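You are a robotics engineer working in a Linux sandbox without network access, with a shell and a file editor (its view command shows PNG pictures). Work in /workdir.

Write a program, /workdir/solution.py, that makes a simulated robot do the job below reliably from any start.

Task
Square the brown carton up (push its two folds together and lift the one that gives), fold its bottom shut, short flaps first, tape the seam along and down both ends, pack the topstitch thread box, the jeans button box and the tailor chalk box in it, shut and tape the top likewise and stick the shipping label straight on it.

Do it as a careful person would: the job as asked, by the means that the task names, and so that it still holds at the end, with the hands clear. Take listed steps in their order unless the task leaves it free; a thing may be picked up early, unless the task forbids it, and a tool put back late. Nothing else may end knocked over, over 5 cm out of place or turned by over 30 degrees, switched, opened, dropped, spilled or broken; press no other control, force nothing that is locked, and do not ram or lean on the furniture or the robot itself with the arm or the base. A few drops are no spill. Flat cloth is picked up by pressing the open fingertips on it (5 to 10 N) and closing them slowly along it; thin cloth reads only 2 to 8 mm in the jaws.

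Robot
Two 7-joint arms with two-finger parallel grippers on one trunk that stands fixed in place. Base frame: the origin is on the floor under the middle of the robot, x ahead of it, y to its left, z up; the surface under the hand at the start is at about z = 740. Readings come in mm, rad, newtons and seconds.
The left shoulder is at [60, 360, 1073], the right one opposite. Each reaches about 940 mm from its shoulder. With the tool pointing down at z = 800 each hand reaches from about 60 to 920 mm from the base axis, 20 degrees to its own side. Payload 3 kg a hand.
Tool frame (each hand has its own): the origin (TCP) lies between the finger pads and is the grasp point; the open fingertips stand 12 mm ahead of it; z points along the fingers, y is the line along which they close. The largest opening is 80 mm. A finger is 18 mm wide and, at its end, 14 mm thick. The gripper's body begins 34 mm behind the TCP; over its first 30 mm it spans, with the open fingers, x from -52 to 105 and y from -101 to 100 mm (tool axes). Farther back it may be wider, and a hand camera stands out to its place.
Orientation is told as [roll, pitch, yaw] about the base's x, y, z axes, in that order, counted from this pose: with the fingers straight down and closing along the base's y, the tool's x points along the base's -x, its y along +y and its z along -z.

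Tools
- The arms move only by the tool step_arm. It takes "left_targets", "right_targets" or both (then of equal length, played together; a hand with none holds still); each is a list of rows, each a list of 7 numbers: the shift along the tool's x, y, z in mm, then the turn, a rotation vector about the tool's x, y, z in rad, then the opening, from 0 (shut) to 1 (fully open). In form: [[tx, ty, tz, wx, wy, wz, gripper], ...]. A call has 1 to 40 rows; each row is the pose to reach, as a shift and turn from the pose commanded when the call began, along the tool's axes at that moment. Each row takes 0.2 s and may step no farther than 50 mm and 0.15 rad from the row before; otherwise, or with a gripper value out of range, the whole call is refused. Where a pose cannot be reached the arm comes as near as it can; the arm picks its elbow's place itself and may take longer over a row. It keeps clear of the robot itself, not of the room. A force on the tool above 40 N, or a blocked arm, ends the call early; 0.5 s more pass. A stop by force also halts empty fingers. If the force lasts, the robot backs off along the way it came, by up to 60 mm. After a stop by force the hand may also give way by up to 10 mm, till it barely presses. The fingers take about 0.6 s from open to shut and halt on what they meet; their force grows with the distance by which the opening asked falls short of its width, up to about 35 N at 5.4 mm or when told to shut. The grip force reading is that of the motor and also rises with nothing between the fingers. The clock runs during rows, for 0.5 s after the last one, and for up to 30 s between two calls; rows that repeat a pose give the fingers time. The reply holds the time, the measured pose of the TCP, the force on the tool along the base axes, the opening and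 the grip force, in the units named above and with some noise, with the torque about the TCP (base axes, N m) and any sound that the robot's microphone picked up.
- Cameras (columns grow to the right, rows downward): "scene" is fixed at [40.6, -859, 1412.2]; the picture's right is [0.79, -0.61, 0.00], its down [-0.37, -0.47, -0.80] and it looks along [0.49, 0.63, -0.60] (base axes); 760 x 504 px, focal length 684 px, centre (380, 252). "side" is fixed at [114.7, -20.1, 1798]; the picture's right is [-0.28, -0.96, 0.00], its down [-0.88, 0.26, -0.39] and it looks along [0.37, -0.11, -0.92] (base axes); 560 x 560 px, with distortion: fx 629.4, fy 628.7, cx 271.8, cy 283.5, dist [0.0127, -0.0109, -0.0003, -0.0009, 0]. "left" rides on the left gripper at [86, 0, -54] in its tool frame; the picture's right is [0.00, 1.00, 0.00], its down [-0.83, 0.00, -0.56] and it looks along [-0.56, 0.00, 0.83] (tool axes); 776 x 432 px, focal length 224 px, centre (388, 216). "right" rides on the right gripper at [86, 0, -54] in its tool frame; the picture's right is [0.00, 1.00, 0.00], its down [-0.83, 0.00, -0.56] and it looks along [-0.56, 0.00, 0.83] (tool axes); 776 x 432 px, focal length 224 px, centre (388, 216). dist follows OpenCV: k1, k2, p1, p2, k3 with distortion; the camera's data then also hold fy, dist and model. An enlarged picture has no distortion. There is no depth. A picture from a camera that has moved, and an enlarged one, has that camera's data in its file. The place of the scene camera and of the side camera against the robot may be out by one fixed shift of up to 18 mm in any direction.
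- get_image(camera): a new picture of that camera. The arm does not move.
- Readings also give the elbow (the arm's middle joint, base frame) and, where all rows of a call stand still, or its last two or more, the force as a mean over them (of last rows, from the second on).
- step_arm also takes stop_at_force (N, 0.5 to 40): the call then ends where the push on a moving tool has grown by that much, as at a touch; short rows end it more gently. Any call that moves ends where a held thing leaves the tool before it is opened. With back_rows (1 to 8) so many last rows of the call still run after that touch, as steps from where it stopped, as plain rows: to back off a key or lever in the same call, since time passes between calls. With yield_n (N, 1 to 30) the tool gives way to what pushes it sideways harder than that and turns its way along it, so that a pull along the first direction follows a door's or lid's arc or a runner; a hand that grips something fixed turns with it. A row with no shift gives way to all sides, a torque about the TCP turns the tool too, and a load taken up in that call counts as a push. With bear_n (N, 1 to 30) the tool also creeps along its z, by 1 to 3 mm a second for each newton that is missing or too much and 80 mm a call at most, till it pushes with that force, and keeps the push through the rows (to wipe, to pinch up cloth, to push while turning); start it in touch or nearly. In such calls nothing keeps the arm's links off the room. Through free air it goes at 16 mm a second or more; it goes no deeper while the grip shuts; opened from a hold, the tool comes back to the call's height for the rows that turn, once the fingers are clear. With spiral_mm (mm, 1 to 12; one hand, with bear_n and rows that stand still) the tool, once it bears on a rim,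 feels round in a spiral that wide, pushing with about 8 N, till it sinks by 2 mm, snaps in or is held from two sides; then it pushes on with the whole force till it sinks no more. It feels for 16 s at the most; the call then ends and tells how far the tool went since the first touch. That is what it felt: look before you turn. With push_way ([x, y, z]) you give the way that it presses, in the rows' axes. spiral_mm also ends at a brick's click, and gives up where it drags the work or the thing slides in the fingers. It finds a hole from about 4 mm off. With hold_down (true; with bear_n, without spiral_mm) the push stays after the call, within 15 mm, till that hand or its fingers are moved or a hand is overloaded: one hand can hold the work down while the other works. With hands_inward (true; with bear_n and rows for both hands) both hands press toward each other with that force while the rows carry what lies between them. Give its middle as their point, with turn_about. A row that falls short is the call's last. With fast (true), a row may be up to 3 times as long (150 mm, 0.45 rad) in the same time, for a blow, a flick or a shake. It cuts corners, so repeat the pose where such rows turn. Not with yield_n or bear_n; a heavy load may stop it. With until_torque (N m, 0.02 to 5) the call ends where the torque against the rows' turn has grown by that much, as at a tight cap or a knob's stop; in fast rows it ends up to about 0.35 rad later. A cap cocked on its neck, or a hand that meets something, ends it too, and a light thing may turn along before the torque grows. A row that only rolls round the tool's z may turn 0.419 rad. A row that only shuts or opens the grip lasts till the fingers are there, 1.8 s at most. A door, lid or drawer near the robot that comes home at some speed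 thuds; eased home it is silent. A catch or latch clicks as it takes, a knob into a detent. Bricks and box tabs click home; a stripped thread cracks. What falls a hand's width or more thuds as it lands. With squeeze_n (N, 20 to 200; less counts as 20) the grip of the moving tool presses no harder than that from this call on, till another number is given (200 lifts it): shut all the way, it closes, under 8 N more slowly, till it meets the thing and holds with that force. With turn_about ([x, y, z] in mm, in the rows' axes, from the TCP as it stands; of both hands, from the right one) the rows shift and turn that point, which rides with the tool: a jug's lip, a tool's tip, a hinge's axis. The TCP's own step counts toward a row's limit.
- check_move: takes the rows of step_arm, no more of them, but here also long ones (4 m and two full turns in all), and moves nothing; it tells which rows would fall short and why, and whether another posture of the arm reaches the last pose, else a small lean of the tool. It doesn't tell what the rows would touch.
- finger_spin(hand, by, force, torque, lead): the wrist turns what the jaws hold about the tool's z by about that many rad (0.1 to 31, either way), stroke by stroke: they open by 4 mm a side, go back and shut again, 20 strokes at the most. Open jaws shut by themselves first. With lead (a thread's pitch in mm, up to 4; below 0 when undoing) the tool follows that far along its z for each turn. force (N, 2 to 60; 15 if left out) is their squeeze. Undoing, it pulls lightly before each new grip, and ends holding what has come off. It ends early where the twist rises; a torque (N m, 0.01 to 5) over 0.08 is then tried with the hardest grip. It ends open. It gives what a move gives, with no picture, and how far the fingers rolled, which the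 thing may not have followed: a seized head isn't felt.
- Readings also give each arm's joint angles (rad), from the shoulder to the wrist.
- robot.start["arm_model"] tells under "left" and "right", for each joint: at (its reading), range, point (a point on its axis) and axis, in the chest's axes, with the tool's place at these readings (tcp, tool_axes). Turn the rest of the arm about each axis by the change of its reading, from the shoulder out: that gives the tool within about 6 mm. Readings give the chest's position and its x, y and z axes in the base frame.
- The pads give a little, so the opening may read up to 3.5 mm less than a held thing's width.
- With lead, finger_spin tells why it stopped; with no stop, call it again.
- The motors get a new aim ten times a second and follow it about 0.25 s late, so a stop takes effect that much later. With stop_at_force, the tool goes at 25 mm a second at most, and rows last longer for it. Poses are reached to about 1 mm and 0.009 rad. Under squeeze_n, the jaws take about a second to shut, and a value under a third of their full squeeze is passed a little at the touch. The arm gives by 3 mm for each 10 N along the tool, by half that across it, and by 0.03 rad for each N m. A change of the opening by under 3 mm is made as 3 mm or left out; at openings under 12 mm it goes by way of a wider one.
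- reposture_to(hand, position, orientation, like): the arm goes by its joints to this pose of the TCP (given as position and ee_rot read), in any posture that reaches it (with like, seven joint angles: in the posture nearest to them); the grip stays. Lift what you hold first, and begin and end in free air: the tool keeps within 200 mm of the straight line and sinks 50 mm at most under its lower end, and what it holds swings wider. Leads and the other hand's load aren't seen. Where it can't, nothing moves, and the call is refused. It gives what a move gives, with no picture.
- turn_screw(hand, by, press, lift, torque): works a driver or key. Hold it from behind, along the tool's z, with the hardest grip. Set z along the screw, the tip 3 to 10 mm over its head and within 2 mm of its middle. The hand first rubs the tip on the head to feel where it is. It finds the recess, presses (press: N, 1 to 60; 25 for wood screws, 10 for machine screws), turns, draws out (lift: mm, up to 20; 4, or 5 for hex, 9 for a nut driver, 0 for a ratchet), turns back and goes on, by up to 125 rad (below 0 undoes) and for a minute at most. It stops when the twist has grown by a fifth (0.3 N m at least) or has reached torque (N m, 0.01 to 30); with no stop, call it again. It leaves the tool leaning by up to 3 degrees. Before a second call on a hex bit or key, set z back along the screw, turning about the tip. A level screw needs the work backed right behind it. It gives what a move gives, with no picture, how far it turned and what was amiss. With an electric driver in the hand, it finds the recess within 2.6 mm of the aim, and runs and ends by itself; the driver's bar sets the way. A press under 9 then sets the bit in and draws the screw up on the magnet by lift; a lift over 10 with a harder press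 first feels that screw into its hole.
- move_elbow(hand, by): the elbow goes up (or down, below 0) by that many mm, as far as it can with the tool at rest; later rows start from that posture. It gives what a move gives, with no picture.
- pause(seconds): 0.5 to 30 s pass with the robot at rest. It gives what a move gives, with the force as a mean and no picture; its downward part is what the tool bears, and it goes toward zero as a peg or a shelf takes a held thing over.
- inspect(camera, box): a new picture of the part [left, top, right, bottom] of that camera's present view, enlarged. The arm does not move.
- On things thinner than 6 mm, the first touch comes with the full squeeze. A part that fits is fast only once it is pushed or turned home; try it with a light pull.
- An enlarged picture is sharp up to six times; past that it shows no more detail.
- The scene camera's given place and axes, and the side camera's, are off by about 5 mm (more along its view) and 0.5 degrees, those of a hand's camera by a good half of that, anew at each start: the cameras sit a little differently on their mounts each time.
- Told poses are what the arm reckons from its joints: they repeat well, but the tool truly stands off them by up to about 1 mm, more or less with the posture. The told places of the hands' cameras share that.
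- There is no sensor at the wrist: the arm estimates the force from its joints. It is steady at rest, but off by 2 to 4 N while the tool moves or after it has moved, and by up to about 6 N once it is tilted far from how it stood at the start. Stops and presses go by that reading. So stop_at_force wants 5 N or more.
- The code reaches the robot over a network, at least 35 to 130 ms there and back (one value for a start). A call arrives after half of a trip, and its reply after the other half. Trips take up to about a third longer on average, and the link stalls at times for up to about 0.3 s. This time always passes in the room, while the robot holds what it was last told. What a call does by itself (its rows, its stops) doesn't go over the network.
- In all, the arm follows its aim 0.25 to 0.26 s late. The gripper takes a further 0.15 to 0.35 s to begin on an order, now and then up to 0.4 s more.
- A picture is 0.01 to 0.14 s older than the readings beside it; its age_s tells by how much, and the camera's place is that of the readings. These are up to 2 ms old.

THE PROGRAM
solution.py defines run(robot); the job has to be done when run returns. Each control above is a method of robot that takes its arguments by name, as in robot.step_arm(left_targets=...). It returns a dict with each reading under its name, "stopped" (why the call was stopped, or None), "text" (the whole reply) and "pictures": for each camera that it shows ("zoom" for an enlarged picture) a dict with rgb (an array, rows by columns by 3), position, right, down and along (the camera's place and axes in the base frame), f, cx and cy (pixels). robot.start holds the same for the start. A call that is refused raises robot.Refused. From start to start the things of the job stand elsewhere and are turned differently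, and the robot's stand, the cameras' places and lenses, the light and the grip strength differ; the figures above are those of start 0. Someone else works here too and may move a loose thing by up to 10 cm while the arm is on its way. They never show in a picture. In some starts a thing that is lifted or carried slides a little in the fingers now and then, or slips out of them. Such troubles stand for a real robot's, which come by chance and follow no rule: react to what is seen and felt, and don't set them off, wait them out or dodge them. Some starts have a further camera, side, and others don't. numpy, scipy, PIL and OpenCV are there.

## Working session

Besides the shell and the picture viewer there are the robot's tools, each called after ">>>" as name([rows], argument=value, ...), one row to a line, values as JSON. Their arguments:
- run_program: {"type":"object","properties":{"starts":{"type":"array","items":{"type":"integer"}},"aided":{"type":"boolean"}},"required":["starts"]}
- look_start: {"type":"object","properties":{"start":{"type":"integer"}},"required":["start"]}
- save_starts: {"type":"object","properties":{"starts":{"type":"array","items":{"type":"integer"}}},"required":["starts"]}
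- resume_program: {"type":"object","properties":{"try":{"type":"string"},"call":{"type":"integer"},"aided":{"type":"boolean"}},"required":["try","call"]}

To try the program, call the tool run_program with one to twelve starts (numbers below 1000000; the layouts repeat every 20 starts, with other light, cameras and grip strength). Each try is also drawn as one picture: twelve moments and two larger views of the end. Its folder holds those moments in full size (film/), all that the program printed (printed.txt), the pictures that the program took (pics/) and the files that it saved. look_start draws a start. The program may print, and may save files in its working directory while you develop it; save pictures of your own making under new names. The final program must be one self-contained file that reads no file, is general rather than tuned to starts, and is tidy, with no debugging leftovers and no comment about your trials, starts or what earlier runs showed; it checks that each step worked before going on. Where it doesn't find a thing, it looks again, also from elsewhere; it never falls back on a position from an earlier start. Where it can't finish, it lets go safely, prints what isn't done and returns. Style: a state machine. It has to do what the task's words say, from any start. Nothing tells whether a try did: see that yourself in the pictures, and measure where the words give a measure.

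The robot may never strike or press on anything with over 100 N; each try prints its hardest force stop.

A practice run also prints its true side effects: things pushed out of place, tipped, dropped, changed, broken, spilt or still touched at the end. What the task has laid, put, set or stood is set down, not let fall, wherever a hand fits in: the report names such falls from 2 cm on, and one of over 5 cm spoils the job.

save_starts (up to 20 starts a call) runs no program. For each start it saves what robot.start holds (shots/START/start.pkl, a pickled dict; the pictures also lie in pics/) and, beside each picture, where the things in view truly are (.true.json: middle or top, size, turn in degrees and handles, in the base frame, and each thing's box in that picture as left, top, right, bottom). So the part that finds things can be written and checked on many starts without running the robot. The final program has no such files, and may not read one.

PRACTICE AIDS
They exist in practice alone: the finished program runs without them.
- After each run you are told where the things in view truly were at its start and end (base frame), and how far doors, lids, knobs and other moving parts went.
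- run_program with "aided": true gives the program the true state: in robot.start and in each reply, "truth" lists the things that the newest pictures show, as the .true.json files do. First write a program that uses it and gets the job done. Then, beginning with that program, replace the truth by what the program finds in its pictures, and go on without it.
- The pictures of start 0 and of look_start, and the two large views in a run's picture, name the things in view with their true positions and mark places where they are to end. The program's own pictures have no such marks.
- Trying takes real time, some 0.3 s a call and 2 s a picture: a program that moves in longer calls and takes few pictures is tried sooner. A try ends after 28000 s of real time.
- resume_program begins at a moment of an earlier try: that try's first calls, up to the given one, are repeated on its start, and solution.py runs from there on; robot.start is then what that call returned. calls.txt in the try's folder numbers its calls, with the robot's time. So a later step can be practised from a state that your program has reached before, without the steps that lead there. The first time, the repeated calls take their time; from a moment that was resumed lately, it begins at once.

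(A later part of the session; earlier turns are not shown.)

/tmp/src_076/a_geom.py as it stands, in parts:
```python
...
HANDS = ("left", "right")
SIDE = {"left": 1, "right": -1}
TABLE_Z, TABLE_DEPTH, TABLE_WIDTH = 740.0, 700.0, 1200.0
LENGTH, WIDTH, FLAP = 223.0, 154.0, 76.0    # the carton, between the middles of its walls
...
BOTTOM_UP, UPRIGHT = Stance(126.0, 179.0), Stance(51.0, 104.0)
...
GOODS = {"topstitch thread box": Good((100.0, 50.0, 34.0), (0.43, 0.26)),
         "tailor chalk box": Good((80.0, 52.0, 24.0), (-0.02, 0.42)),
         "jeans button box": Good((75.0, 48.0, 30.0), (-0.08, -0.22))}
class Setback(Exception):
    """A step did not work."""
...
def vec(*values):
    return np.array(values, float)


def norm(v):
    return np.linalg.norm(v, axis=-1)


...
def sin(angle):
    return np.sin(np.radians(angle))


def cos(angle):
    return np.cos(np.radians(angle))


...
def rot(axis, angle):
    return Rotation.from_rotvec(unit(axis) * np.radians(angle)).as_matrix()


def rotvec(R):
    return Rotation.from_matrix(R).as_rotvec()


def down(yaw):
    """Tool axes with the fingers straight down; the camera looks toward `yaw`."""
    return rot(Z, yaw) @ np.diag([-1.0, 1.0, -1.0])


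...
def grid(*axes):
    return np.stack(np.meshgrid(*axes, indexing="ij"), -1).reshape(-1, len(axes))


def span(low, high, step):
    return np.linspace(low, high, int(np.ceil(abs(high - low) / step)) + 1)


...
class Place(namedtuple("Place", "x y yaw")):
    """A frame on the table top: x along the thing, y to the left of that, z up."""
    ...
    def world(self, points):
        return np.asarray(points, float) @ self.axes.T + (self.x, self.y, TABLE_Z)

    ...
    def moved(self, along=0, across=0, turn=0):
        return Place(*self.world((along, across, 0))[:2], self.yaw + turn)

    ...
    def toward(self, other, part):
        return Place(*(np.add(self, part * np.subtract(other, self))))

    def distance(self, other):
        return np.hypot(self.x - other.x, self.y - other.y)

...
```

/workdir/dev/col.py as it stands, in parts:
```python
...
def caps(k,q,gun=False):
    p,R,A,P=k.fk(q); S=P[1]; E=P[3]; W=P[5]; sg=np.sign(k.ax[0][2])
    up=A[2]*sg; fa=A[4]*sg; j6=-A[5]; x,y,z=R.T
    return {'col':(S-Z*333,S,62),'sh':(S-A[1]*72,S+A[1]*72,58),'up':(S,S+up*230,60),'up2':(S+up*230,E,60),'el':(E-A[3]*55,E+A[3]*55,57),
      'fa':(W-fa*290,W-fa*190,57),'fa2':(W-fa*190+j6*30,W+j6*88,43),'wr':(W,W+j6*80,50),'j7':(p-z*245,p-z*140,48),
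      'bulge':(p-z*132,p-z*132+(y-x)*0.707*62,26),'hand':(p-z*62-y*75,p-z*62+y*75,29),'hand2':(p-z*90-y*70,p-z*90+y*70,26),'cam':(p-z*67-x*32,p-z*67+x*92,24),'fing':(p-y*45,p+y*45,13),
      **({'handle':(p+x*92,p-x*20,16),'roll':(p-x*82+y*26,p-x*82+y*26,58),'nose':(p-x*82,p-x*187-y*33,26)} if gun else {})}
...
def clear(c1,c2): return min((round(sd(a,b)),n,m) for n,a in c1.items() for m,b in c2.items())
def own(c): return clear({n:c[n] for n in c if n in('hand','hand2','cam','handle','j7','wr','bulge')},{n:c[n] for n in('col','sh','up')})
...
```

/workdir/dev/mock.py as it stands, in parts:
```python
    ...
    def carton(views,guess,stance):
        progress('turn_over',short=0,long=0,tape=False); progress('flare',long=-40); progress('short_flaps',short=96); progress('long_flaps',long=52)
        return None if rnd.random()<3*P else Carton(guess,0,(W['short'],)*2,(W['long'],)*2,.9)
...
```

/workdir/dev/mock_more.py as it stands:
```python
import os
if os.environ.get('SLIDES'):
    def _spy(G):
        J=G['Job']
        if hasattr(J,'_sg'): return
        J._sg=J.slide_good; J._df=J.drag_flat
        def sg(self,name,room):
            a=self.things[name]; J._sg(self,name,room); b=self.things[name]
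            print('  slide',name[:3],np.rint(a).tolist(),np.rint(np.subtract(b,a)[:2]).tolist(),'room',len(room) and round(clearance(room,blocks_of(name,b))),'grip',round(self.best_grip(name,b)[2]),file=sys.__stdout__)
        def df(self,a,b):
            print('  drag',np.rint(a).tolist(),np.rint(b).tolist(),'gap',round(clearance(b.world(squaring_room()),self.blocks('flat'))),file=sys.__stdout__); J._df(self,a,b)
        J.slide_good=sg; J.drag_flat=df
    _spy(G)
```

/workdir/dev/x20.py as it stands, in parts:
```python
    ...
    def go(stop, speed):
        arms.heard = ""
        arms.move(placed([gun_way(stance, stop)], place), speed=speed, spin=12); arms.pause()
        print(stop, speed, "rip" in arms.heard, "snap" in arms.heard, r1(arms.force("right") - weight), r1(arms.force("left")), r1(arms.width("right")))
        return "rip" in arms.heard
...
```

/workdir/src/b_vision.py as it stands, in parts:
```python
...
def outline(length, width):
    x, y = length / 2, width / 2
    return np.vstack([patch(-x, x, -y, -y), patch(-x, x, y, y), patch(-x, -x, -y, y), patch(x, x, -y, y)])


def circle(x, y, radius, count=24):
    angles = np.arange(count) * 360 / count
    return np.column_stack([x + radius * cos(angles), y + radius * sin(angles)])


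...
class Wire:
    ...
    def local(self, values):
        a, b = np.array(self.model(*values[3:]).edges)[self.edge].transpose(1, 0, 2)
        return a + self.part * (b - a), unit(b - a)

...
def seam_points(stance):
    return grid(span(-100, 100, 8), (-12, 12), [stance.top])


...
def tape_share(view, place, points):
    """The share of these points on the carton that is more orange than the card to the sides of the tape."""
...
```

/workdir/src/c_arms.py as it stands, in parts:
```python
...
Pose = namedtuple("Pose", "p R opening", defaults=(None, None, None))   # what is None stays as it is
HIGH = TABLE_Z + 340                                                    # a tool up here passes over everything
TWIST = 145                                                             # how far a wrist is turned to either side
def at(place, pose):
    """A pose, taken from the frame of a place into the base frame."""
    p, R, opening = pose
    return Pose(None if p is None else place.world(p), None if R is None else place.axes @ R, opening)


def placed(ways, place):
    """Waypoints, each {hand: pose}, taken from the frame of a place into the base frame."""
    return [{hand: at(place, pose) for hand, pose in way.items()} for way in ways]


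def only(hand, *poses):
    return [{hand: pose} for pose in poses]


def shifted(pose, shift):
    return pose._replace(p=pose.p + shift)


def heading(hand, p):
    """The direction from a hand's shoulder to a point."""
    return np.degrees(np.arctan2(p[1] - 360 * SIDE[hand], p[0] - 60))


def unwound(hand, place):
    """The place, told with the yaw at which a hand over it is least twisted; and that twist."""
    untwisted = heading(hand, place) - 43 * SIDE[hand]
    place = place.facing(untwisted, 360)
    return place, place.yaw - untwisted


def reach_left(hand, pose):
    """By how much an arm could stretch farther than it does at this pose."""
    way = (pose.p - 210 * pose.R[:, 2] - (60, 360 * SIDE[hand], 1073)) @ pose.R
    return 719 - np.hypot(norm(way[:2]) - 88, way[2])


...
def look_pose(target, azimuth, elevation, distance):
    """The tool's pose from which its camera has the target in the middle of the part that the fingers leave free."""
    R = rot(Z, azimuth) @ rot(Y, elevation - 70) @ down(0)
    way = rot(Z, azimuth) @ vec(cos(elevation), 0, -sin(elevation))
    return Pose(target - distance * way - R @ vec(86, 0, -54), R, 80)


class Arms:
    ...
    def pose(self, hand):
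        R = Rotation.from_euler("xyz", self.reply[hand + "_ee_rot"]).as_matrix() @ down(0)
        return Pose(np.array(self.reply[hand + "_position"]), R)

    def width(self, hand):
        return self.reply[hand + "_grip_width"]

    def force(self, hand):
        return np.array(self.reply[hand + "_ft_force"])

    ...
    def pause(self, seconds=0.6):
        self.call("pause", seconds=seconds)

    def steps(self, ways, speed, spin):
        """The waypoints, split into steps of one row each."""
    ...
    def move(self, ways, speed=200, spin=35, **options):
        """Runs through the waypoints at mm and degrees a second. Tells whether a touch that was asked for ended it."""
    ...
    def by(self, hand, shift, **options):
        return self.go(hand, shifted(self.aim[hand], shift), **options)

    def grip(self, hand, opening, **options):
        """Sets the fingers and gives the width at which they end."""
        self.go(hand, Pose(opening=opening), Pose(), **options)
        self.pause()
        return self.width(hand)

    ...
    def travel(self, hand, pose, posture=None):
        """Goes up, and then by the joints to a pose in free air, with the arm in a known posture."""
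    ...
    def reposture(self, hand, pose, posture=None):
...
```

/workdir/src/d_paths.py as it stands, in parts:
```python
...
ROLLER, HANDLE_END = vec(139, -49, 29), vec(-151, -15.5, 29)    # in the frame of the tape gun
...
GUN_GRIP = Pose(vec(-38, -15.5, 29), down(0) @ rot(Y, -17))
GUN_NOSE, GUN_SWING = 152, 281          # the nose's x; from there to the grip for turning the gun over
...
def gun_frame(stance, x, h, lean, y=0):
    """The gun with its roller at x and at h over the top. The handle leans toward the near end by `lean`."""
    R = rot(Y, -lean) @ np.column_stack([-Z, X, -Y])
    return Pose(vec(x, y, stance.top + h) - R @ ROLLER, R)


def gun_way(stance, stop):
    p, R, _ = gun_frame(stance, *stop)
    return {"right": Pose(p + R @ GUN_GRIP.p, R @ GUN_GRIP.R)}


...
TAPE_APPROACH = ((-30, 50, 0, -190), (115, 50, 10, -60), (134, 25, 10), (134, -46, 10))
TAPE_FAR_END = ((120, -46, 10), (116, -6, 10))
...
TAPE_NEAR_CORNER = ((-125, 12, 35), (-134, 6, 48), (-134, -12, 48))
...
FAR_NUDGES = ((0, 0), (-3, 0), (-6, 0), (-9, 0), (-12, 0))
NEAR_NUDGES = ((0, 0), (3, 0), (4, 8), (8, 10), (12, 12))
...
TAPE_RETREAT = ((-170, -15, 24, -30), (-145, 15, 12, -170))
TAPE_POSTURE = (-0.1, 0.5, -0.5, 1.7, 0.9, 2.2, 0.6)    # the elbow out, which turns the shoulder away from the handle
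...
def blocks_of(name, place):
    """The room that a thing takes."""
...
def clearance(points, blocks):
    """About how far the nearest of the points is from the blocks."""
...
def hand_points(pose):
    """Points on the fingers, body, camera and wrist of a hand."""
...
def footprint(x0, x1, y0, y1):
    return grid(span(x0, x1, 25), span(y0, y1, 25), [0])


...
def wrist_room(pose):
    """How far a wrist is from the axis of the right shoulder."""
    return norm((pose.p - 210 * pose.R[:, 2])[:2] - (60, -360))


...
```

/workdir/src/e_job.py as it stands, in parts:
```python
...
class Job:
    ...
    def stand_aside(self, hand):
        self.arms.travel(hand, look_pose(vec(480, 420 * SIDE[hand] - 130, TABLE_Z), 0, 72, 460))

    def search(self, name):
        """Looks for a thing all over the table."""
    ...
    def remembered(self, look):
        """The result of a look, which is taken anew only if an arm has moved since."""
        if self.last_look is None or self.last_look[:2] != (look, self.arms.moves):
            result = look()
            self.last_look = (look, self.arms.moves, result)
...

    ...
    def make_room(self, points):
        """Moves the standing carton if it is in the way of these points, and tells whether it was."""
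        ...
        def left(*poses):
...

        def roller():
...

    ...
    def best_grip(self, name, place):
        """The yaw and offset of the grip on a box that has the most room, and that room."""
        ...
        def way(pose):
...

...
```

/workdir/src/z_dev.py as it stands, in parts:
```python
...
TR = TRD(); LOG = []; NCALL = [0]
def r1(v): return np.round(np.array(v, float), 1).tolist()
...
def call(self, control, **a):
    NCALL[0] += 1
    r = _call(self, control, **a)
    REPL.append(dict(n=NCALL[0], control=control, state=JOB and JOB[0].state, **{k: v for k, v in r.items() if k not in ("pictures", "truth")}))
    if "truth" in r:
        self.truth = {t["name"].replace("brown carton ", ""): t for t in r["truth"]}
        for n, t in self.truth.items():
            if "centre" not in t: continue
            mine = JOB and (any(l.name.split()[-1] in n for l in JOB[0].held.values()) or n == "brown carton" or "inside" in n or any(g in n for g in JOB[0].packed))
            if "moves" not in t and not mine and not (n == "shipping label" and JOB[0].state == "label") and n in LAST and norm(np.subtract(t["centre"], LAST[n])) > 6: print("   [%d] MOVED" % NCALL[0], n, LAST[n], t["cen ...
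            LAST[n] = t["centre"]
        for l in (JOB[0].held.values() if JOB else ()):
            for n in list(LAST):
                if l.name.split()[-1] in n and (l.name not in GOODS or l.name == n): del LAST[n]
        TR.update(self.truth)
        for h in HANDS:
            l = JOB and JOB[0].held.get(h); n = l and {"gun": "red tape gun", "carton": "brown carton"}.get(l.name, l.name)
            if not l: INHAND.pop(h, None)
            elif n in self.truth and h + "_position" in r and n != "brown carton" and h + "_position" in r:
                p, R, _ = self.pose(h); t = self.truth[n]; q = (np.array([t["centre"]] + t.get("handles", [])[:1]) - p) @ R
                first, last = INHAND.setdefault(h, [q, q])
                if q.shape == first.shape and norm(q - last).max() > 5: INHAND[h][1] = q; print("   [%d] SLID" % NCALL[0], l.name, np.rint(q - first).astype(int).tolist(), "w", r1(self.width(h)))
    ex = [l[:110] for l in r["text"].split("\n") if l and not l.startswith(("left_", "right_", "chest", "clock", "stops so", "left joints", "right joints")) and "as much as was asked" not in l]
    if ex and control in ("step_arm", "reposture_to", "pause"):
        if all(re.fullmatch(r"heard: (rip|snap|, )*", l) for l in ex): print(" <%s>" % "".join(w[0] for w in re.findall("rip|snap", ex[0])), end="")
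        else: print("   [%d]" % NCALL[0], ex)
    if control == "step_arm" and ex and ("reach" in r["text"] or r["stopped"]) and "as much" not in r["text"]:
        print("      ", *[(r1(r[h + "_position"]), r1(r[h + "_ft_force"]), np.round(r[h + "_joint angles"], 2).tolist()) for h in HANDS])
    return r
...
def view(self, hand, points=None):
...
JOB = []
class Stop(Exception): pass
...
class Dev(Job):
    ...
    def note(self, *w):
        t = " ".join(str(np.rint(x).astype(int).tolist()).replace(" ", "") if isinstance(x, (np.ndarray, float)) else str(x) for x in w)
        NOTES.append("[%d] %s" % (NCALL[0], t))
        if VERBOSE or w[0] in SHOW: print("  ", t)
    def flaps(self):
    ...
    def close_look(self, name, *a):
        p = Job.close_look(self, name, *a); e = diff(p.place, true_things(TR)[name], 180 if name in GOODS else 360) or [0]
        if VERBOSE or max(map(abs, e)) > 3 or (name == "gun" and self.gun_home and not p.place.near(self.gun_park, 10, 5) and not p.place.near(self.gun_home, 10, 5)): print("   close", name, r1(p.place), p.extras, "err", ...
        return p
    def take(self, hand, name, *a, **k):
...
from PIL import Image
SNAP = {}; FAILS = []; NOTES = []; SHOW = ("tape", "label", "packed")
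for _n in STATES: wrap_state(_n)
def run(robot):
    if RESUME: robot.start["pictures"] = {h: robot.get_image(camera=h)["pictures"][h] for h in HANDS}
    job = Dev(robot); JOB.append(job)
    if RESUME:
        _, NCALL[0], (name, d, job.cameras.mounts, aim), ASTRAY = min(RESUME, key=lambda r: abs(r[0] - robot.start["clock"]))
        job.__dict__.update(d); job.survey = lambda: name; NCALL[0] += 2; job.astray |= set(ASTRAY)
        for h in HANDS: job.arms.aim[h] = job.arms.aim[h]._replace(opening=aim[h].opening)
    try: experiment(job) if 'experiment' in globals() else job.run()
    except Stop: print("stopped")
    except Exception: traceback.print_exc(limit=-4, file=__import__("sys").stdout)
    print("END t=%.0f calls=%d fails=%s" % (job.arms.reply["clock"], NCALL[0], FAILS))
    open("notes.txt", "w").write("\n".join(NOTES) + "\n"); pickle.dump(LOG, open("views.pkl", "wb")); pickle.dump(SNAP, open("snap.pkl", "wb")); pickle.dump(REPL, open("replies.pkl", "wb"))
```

```bash
cd /workdir && dev/sub <<'EOF'
@@ b_vision
<<<<
def tail_points(stance, end, out=0):
    return grid([end * (LENGTH / 2 + 1.5 + out)], (-8, 8), stance.top - span(16, 40, 4))
====
def tail_points(stance, end):
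    return grid([end * (LENGTH / 2 + 1.5)], (-8, 8), stance.top - span(14, 38, 4))
>>>>
<<<<
def tail_share(view, place, stance, end):
....
def refine(view, model, score, place, least):
====
def refine(view, model, score, place, least):
>>>>
@@ d_paths
<<<<
TAPE_NEAR_END = ((-123, -12, 48), (-122, -44, 48))
....
TAPE_CUT = ((-124, -42, 36), (-165, -45, 30))
====
TAPE_NEAR_END = ((-123, -12, 56), (-119, -46, 56))
TAPE_CUT = ((-122, -43, 36), (-165, -45, 30))
>>>>
<<<<
    gun = gun_frame(stance, *TAPE_NEAR_CORNER[1])
====
    gun = gun_frame(stance, *TAPE_NEAR_END[0])
>>>>
<<<<
            and wrist_room(placed([gun_way(stance, TAPE_NEAR_CORNER[1])], place)[0]["right"]) > 275
            and norm(place.world(gun.p + gun.R @ HANDLE_END)[:2] - (90, -325)) > 98)
====
            and wrist_room(placed([gun_way(stance, TAPE_NEAR_END[0])], place)[0]["right"]) > 275
            and norm(place.world(gun.p + gun.R @ HANDLE_END)[:2] - (90, -325)) > 90)
>>>>
<<<<
    stops = (*TAPE_APPROACH, TAPE_NEAR_CORNER[1], TAPE_CUT[-1])
====
    stops = (*TAPE_APPROACH, *TAPE_NEAR_END, TAPE_CUT[-1])
>>>>
@@ e_job
<<<<
    def tape_is_whole(self, place):
....
        return seam > 0.92 and min(near, far) > 0.75
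====
    def tape_is_whole(self, place):
        """Whether the tape covers the seam and runs down both ends. The cameras have just looked at the carton."""
        seam = max(tape_share(view, place, seam_points(self.stance)) for view in self.views)
        self.stand_aside("left")
        tails = []
        for end in (-1, 1):
            points = tail_points(self.stance, end)
            middle = place.world(points.mean(0))
            self.arms.travel("right", look_pose(middle, place.yaw + 90 + 40 * end, 55, 380 - self.stance.top / 2))
            tails.append(tape_share(self.cameras.view("right", middle + grid(*[(-70, 70)] * 3)), place, points))
        self.note("tape", seam * 100, np.array(tails) * 100)
        return seam > 0.92 and min(tails) > 0.8
>>>>
<<<<
        def roll_on_wall(stops, nudges):
....
            return shift * X
====
        def roll_on_wall(stops, shifts):
            """Presses the roller on an end wall till tape is heard to come off the roll, rolls on and gives the shift."""
            for shift in np.outer(shifts, X):
                arms.heard = ""
                arms.move(gun(stops[0], shift=shift), speed=12, spin=10)
                arms.pause()
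                self.note("wall", shift[0], "rip" in arms.heard, roller(), arms.force("right") - weight, arms.force("left"))
                if "rip" in arms.heard:
                    break
            arms.move(gun(*stops[1:], shift=shift), speed=20)
            return shift
>>>>
<<<<
        roll_on_wall(TAPE_FAR_END, FAR_NUDGES)
====
        roll_on_wall(TAPE_FAR_END, (0, -3, -6, -9, -12))
>>>>
<<<<
        nudged = roll_on_wall(TAPE_NEAR_END, NEAR_NUDGES)
====
        nudged = roll_on_wall(TAPE_NEAR_END, (0, 3, 6, 9))
>>>>
<<<<
        weight, self.tape_laid = arms.force("right"), True
====
        weight = arms.force("right")
        self.strips += 1
>>>>
<<<<
        self.stance, self.flap_angles, self.tape_laid = BOTTOM_UP, np.zeros((2, 2)), False
====
        self.stance, self.flap_angles = BOTTOM_UP, np.zeros((2, 2))
        self.strips = 0                 # of tape, on the end that is up
>>>>
<<<<
        return (self.tape_laid and find_sealed
====
        return (self.strips and find_sealed
>>>>
<<<<
            if self.tape_laid and min(carton.long) > 84 and self.tape_is_whole(carton.place):
                return "turn_over" if self.stance == BOTTOM_UP else "label"
====
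            if self.strips and min(carton.long) > 84:
                if self.tape_is_whole(carton.place):
                    return "turn_over" if self.stance == BOTTOM_UP else "label"
                if self.strips >= 3:
                    print("Not done: the tape holds the flaps, but it does not seem to run all the way.")
                    return "turn_over" if self.stance == BOTTOM_UP else "label"
>>>>
<<<<
        self.stance, self.tape_laid = UPRIGHT, False
====
        self.stance, self.strips = UPRIGHT, 0
>>>>
<<<<
            if visits[key] > 10:
====
            if visits[key] > 20:
>>>>
<<<<
lambda place: 0.08 * place.distance(Place(490, -272, 0))
====
lambda place: 0.08 * place.distance(Place(500, -275, 0))
>>>>
EOF
sed -i 's/job.__dict__.update(d); /job.__dict__.update(d); job.strips = d.get("strips", int(d.get("tape_laid", 0))); /' src/z_dev.py
python3 - <<'EOF'
import pickle,glob,numpy as np,re
for d in sorted(glob.glob('/workdir/runs/0[78]*')):
    try: R=pickle.load(open(d+'/replies.pkl','rb'))
    except Exception: continue
    T=open(d+'/printed.txt').read(); prev=None; t0=None
    for r in R:
        if 'right_position' not in r: continue
        w=r['right_grip_width']
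        if prev is not None and 18<prev['right_grip_width']<27 and w<5 and r['state'] in('tape','park_gun','return_gun'):
            m=re.search(r'close gun (\[.*?\] \w+)',T[T.find('[%d]'%r['n']):]) 
            print(d[-11:],r['n'],r['state'][:4],r['control'][:4],'held %.0fs'%(r['clock']-t0),np.rint(r['right_position']).astype(int),np.rint(np.degrees(r['right_ee_rot'])).astype(int),'->',m and m.group(1))
        if prev is not None and prev['right_grip_width']>30 and 18<w<27: t0=r['clock']
        prev=r
EOF
```

```text
076_start55 190 tape step held 78s [ 480 -568 1180] [ 25  30 -23] -> [671.6, -321.3, 298.8] True
076_start55 241 tape step held 9s [ 462 -386 1096] [ 17  60 -51] -> None
079_start55 505 tape step held 79s [ 471 -749  813] [  0 -17   5] -> [521.5, -726.0, 17.8] False
079_start55 534 tape step held 4s [ 481 -750  814] [  0 -17  12] -> [511.0, -737.4, 27.6] False
079_start55 558 tape step held 3s [ 485 -770  814] [  0 -17  28] -> [509.8, -751.3, 27.6] False
080_start59 141 tape step held 8s [ 552 -464 1132] [  8  70 -61] -> [650.3, -430.6, -74.8] True
080_start59 177 tape step held 14s [ 558 -640 1054] [ -2  24 103] -> [556.4, -464.5, -128.5] False
080_start59 211 tape step held 2s [ 533 -436  814] [  0 -17 -74] -> [560.3, -464.3, -73.7] False
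080_start59 548 tape repo held 10s [ 556 -452 1072] [  0  73 -71] -> None
080_start60 134 tape step held 3s [ 468 -792  815] [  0 -17   5] -> [503.6, -784.0, 11.6] False
080_start63 190 tape step held 20s [ 588 -358 1147] [ 13  73 -59] -> [790.9, -372.0, -67.6] True
080_start63 307 tape step held 2s [ 446 -561  814] [  0 -17 -34] -> None
080_start67 127 tape step held 5s [ 503 -620  955] [ 17  19 -21] -> [492.6, -592.9, -22.7] False
080_start67 169 tape step held 7s [ 532 -531 1056] [ 19  49 -38] -> [629.1, -486.6, -67.0] True
083_start59 596 tape step held 6s [ 650 -518  997] [  0 -30 148] -> [673.9, -528.6, 147.4] False
083_start59 639 tape step held 8s [ 547 -490 1041] [ 13  63 -52] -> [651.7, -413.9, -101.5] True
083_start59 694 tape step held 6s [ 461 -794  814] [  0 -17   5] -> [487.1, -777.3, 7.6] False
083_start59 801 tape step held 11s [ 550 -450 1071] [  1  73 -72] -> None
```

```bash
cd /workdir && cat > dev/t51.py <<'EOF'
import pickle
exec(open('/workdir/dev/col.py').read())
R=pickle.load(open('/workdir/runs/080_start59/replies.pkl','rb'))
for r in R:
    if 166<=r['n']<=177 and 'right_position' in r:
        c=caps(K['right'],r['right_joint angles']); l=caps(K['left'],r['left_joint angles'])
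        print(r['n'],r['control'][:4],np.rint(r['right_position']),np.rint(np.degrees(r['right_ee_rot'])),np.round(r['right_joint angles'],1),np.rint(r['right_ft_force']),'own',own(c),'LR',clear({k:v for k,v in c.items() if k not in('col',)},l),'fa2',np.rint(c['fa2'][1]),np.rint(c['wr'][0]))
EOF
python3 dev/t51.py; ls runs/080_start59; grep -rn "leant" runs/080_start59/*.txt | cut -c1-400
```

```text
166 step [ 337. -275. 1018.] [ -0. -10.  63.] [-0.4 -1.   0.6  2.9  0.8  1.2 -1.4] [-0. -1. -2.] own (85, 'wr', 'sh') LR (186, 'bulge', 'wr') fa2 [ 210. -362. 1204.] [ 237. -280. 1219.]
167 repo [ 337. -275. 1018.] [ -0. -10.  63.] [-0.4 -1.   0.6  2.9  0.8  1.2 -1.4] [-1.  0.  0.] own (85, 'wr', 'sh') LR (413, 'bulge', 'hand') fa2 [ 210. -362. 1204.] [ 237. -280. 1219.]
168 step [ 337. -275. 1080.] [ -0. -10.  62.] [-0.4 -1.1  0.5  2.8  0.6  1.3 -1.4] [-0. -1.  0.] own (107, 'hand', 'sh') LR (402, 'bulge', 'fa2') fa2 [ 212. -365. 1266.] [ 236. -282. 1281.]
169 repo [ 422. -550. 1121.] [0. 2. 0.] [-0.5 -0.4 -0.   2.4 -0.   1.2 -0.5] [ 1. -1. -0.] own (267, 'cam', 'col') LR (471, 'sh', 'sh') fa2 [ 311. -589. 1332.] [ 351. -510. 1331.]
170 repo [ 634. -302. 1040.] [ -0.   1. -75.] [ 0.1  0.1 -0.   2.   0.   1.   1.4] [-1. -1.  1.] own (356, 'wr', 'up') LR (420, 'cam', 'hand') fa2 [ 555. -399. 1247.] [ 547. -312. 1248.]
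171 step [ 634. -303.  810.] [  0.   1. -74.] [ 0.1  0.5 -0.   2.1  0.   0.5  1.4] [1. 2. 2.] own (344, 'wr', 'up') LR (403, 'el', 'fa2') fa2 [ 552. -399. 1015.] [ 545. -311. 1016.]
172 step [ 637. -302.  763.] [  1.   1. -75.] [ 0.1  0.6 -0.   2.1  0.   0.4  1.4] [-2. -1.  0.] own (348, 'wr', 'up') LR (400, 'el', 'fa2') fa2 [ 553. -398.  968.] [ 547. -310.  969.]
173 step [ 636. -302.  764.] [  1.   0. -75.] [ 0.1  0.6 -0.   2.1  0.   0.4  1.4] [-1. -1. -1.] own (348, 'wr', 'up') LR (399, 'el', 'fa2') fa2 [ 553. -397.  968.] [ 547. -309.  969.]
174 paus [ 636. -302.  764.] [  1.   0. -75.] [ 0.1  0.6 -0.   2.1  0.   0.4  1.4] [-1. -1. -1.] own (348, 'wr', 'up') LR (399, 'el', 'fa2') fa2 [ 553. -397.  968.] [ 547. -309.  969.]
175 step [ 678. -463.  997.] [  0. -30. -75.] [ 0.3  0.3 -0.4  2.  -0.6  0.8  1.6] [ 0.  1. -4.] own (355, 'wr', 'up') LR (417, 'el', 'fa2') fa2 [ 590. -462. 1222.] [ 565. -390. 1177.]
176 step [ 581. -606. 1051.] [-2. 12. 68.] [-0.   0.1 -0.3  2.  -0.2  1.  -1.5] [ 1. -1. -4.] own (354, 'wr', 'up') LR (461, 'sh', 'sh') fa2 [ 484. -621. 1272.] [ 507. -538. 1253.]
177 step [ 558. -640. 1054.] [ -2.  24. 103.] [-0.1 -0.  -0.4  2.2 -0.5  0.7 -1.9] [ 3.  2. -1.] own (326, 'wr', 'up') LR (462, 'sh', 'sh') fa2 [ 433. -634. 1261.] [ 446. -553. 1229.]
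calls.txt
fail1.png
fail2.png
fail3.png
fail4.png
fail5.png
fail6.png
film
film.png
notes.txt
pics
printed.txt
replies.pkl
snap.pkl
solution.py
views.pkl
runs/080_start59/printed.txt:12:   [172] ['the right forearm leant on something, up to 25 N']
runs/080_start59/printed.txt:13:   [173] ['the right forearm leant on something, up to 26 N']
runs/080_start59/printed.txt:14:   [174] ['the right forearm leant on something, up to 22 N']
runs/080_start59/printed.txt:15:   [175] ['the right forearm leant on something, up to 22 N']
```

```bash
cd /workdir && dev/sub <<'EOF'
@@ d_paths
<<<<
def gun_raised(side, angle):
....
                rot(Y, (5 - angle) / 2) @ down(90 - 90 * side))
====
def gun_raised(side, angle):
    """The right fingers on the end of the gun's handle, raised about the nose. `side` is 1 if overturned, else -1."""
    return Pose(vec(GUN_NOSE - GUN_SWING * cos(angle), 17 * side, GUN_SWING * sin(angle)),
                rot(Y, (5 - angle) / 2) @ down(90 - 90 * side))


def gun_handling(place, side):
    """What a gun that lies so needs next, and the poses of the right hand for that."""
    place, twist = unwound("right", place)
    if abs(twist) > TWIST:
        reversed_grip = Pose(vec(-70, 16.5 * side, 29), down(180))
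        return "slewing", [at(place.moved(turn=-turn * np.sign(twist)), reversed_grip) for turn in (0, 28, 56)]
    if side > 0:
        return "raising", [at(place, gun_raised(side, angle)) for angle in span(4, 66, 9)]
    return "taking", [at(place, GUN_GRIP)]


def gun_outline(side):
    points = np.vstack([outline(130, 23)[::6] + (-86, 15.5), circle(35, -10, 54), circle(139, 49, 14), circle(110, 32, 18)])
    return np.insert(points * (1, side), 2, 0, 1)
>>>>
<<<<
def swept(ways):
====
def arm_points(hand, pose):
    """Points on a hand, its wrist and the end of its forearm, for a pose in the base frame that points about down."""
    inward = -rot(Z, heading(hand, pose.p)) @ X
    wrist = pose.p - 210 * pose.R[:, 2] + 88 * inward
    ball = np.vstack([np.insert(circle(0, 0, radius, 8), 2, h, 1) for radius, h in ((58, 0), (35, -45))])
    return np.vstack([hand_points(pose), wrist + ball, wrist + 88 * SIDE[hand] * np.cross(inward, Z) + 0.8 * ball])


def swept(ways):
>>>>
<<<<
def wrist_room(pose):
====
def room_for(hand, poses, blocks):
    """The room that an arm has at these poses: from the blocks, from the end of its reach and from the right shoulder."""
    return min(min(clearance(arm_points(hand, pose), blocks), reach_left(hand, shifted(pose, 100 * Z)) - 8,
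                   wrist_room(pose) - 220) for pose in poses)


def wrist_room(pose):
>>>>
@@ e_job
<<<<
    # ------------------------------------------------------------ looking
====
    def slide(self, hand, name, top, body, room, force):
        """Presses on a thing at the point `top` and slides its body to a place nearby for which `room` tells enough."""
        place, blocks = self.things[name], self.blocks(name)

        def merit(goal):
            route = np.vstack([place.toward(goal, part).world(body) for part in (0.3, 0.6, 1)])
            x, y, _ = self.table.local(goal.world(top))
            gaps = (clearance(route, blocks) + 5, room(goal), x - 60, y - 60, TABLE_WIDTH - 60 - y, 12)
            return min(gaps) - 0.02 * goal.distance(place)

        goal = max((Place(place.x + x, place.y + y, place.yaw) for x, y in grid(*[span(-180, 180, 20)] * 2)), key=merit)
        tools = [down(turn) @ rot(Y, lean) for lean in (0, -15, 15) for turn in range(0, 360, 30)
                 if abs(unwound(hand, place.moved(turn=turn))[1]) < TWIST - 20]
        options = [[at(there, Pose(top - 12 * R[:, 2], R, 24)) for there in (place, goal)] for R in tools]
        press, end = max(options, key=lambda poses: min(room_for(hand, poses, blocks), 25))
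        self.note("slide", name, np.array(place), np.array(goal), merit(goal), room_for(hand, (press, end), blocks))
        self.make_room(np.vstack([arm_points(hand, pose) for pose in (press, end)]))
        self.arms.travel(hand, press._replace(p=vec(*press.p[:2], HIGH - 40)))
        self.arms.go(hand, shifted(press, 150 * Z), shifted(press, 35 * Z), speed=125)
        self.arms.go(hand, shifted(press, 5 * Z), stop_at_force=8)
        self.arms.go(hand, *[Pose()] * 9, bear_n=force)
        self.arms.by(hand, end.p - press.p, speed=40, bear_n=force)
        self.arms.by(hand, 100 * Z)
        self.things[name] = goal

    # ------------------------------------------------------------ looking
>>>>
<<<<
    def grip_gun(self, poses, squeeze, place):
....
        self.things["gun"] = place.moved(turn=turn)
====
    def grip_gun(self, place, grip, squeeze):
        if "gun" in self.astray:
            self.arms.travel("right", Pose(vec(*grip.p[:2], HIGH - 40), grip.R, 80))
        self.arms.go("right", shifted(grip, 50 * Z)._replace(opening=44), speed=150)
        if self.arms.go("right", grip, stop_at_force=10):
            raise Setback("the fingers came down on something")
        self.take("right", "gun", place, 18, 26, squeeze)

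    def room_for_gun(self, place, side):
        """The room for handling a fallen gun here. It has to be able to turn, if only past the tall leaflet."""
        need, poses = gun_handling(place, side)
        near = self.blocks("gun") if need == "slewing" else self.blocks("gun", "carton", "label", "flat", *GOODS)
        turning = place.world(np.insert(circle(0, 0, 150), 2, 20, 1))
        return min(room_for("right", poses[::2] + poses[-1:], self.blocks("gun")), clearance(turning, near))

    def take_gun(self):
        """Lifts the gun a little and tells from where. One that has fallen is first slid free and turned as it needs."""
        for attempt in range(7):
            found = self.remembered(self.see_gun)
            place, side = unwound("right", found.place)[0], 1 if found.extras else -1
            need, poses = gun_handling(place, side)
            self.note("gun", np.array(place), need, side, self.room_for_gun(place, side))
            if "gun" in self.astray and attempt < 4 and self.room_for_gun(place, side) < 5:
                self.slide("right", "gun", vec(35, -5 * side, 55), gun_outline(side),
                           lambda goal: self.room_for_gun(goal, side), 10)
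            elif need == "slewing":
                self.turn_gun_round(place, poses)
            elif need == "raising":
                self.turn_gun_up(place, poses)
            else:
                self.grip_gun(place, poses[0], 200)
                self.gun_home = self.gun_home or place
                self.arms.by("right", 45 * Z, speed=100)
                return place
        raise Setback("the gun does not come to lie right")

    def turn_gun_round(self, place, poses):
        """Slews the gun on the table, with the hand the other way round."""
        self.grip_gun(place, poses[0], 200)
        try:
            self.arms.go("right", *(shifted(pose, 4 * Z) for pose in poses), poses[-1], speed=60, spin=20)
        finally:
            del self.held["right"]
        self.arms.grip("right", 44)
        self.things["gun"] = place.moved(turn=np.degrees(rotvec(poses[-1].R @ poses[0].R.T)[2]))
>>>>
<<<<
    def turn_gun_up(self, place):
====
    def turn_gun_up(self, place, raising):
>>>>
<<<<
        raising = [at(place, gun_raised(1, angle)) for angle in span(4, 66, 9)]
====
>>>>
<<<<
        self.grip_gun(raising, 20, place)
====
        self.grip_gun(place, raising[0], 20)
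>>>>
<<<<
    def slide_good(self, name, room):
....
        self.things[name] = goal
====
    def slide_good(self, name, avoided=()):
        """Slides a box to where it can be gripped, clear of the carton's side of the table and of some points."""
        (length, width, height), least_y = GOODS[name].size, min(self.things[name].y, -60)

        def room(goal):
            gap = clearance(avoided, blocks_of(name, goal)) - 8 if len(avoided) else 100
            return min(gap, self.best_grip(name, goal)[2], goal.y - least_y + 12)

        self.slide("left", name, height * Z, footprint(-length / 2, length / 2, -width / 2, width / 2), room, 7)
>>>>
<<<<
            self.slide_good(name, np.empty((0, 3)))
====
            self.slide_good(name)
>>>>
EOF
cat > dev/x21.py <<'EOF'

import random
SHOW = ("gun", "slide", "tape")
def experiment(job):
    rnd = random.Random(int(job.arms.robot.start["left_position"][0] * 10) + SEED); left = [NDROP]; arms = job.arms
    def run_tape(place):
        if not left[0]: raise Stop()
        left[0] -= 1
        gun = lambda *stops: placed([gun_way(job.stance, s) for s in stops], place)
        first = only("right", at(job.gun_park, shifted(GUN_GRIP, 45 * Z))) + gun(TAPE_APPROACH[0])
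        kind = rnd.choice("aabbcde")
        if kind == "a":
            st = list(arms.steps(first, 125, 23)); arms.move(st[:int(len(st) * rnd.uniform(.55, .95))], speed=200, spin=35)
        else:
            arms.move(first, speed=125, spin=23); arms.reposture("right", arms.aim["right"], TAPE_POSTURE)
            f = rnd.random()
            if kind == "c": arms.move(gun(np.add(TAPE_APPROACH[0], f * np.subtract(TAPE_APPROACH[1], TAPE_APPROACH[0]))), speed=100)
            if kind == "d": arms.move(gun(*TAPE_APPROACH[1:3]), speed=100)
            if kind == "e": arms.move(gun(TAPE_RETREAT[-1]), speed=100)
        arms.grip("right", 50); arms.pause(1.5); arms.grip("right", 0)
        arms.call("get_image", camera="scene"); t = TR["red tape gun"]
        print("\nDROP", kind, "->", t["centre"], t.get("yaw"), "tilt", t.get("tilt"), "red tape gun" in arms.truth, "w", r1(arms.width("right")))
        raise Setback("test drop")
    job.run_tape = run_tape
    job.run()
SEED, NDROP = 0, 4
EOF
python3 - <<'EOF'
s=open('/workdir/src/z_dev.py').read()
s=s.replace('''            if "moves" not in t and not mine and''','''            if "moves" not in t and not mine and not (n == "red tape gun" and "gun" in JOB[0].astray) and''')
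s=s.replace('''print("   [%d] SLID" % NCALL[0], l.name, np.rint(q - first).astype(int).tolist(), "w", r1(self.width(h)))''','''l.name not in JOB[0].astray and self.width(h) > 5 and print("   [%d] SLID" % NCALL[0], l.name, np.rint(q - first).astype(int).tolist(), "w", r1(self.width(h)))''')
s=s.replace('''        print("      ", *[(r1(r[h + "_position"]), r1(r[h + "_ft_force"]), np.round(r[h + "_joint angles"], 2).tolist()) for h in HANDS])''','''        print("      ", *[np.rint([*r[h + "_position"], *r[h + "_ft_force"]]).astype(int).tolist() for h in HANDS])''')
s=s.replace('ex = [l[:110] for l','ex = [l[:110].replace("; the commanded pose is now the measured one", "") for l')
s=s.replace(''' or (name == "gun" and self.gun_home and not p.place.near(self.gun_park, 10, 5) and not p.place.near(self.gun_home, 10, 5))''','')
s=s.replace('''if VERBOSE or w[0] in SHOW: print("  ", t)''','''if VERBOSE or w[0] in SHOW and (w[0] != "gun" or "gun" in self.astray): print("  ", t)''')
s=s.replace('SHOW = ("tape", "label", "packed")','SHOW = ("tape", "label", "gun", "slide")')
open('/workdir/src/z_dev.py','w').write(s)
EOF
sed -i "s/def sg(self,name,room):/def sg(self,name,room=()):/" dev/mock_more.py
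dev/build maxfail=8 && SLIDES=1 python3 dev/mock.py 2,0,0 0,0,0 11,0.01,1 5,0.02,3 2>&1 | cut -c1-400; dev/build maxfail=8 exp=x21 && python3 dev/mock.py 3,0,0 2>&1 | cut -c1-600
```

```text
  slide top [519.0, -17.0, 168.0] [-120.0, 160.0] room 33 grip 38
  drag [460.0, -181.0, -91.0] [480.0, -240.0, -90.0] gap 25
2 0.0 0 ok [] ['END t=0 calls=483 fails=[]']
  slide tai [446.0, 3.0, 171.0] [0.0, 20.0] room 21 grip 15
  drag [402.0, -168.0, -87.0] [460.0, -300.0, -90.0] gap 22
0 0.0 0 ok [] ['END t=0 calls=966 fails=[]']
  drag [439.0, -85.0, 7.0] [480.0, -150.0, -90.0] gap 26
11 0.01 1 ok [] ["ND t=0 calls=1483 fails=['place_flat', 'turn_over', 'pack']"]
  drag [434.0, -122.0, -110.0] [460.0, -190.0, -80.0] gap 24
  slide jea [504.0, 209.0, -3.0] [-40.0, 40.0] room 0 grip 12
5 0.02 3 ok [] ["calls=2017 fails=['square_up', 'long_flaps', 'long_flaps']"]
3 0.0 0 ok [] ["END t=0 calls=239 fails=['tape', 'tape', 'tape', 'tape']"]
```

```bash
cd /workdir && sed -i 's/for part in (0.3, 0.6, 1)\])$/for part in span(0.25, 1, 0.125)])/' src/e_job.py && grep -c "span(0.25, 1, 0.125)" src/e_job.py && sed -i 's/if not left\[0\]: raise Stop()/if not left[0]: return Job.run_tape(job, place)/' dev/x21.py && dev/build maxfail=10 exp=x21 stop=turn_over && python3 dev/mock.py 3,0,0 2>&1 | cut -c1-600
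```

```text
1
3 0.0 0 ok [] ["END t=0 calls=294 fails=['tape', 'tape', 'tape', 'tape']"]
```

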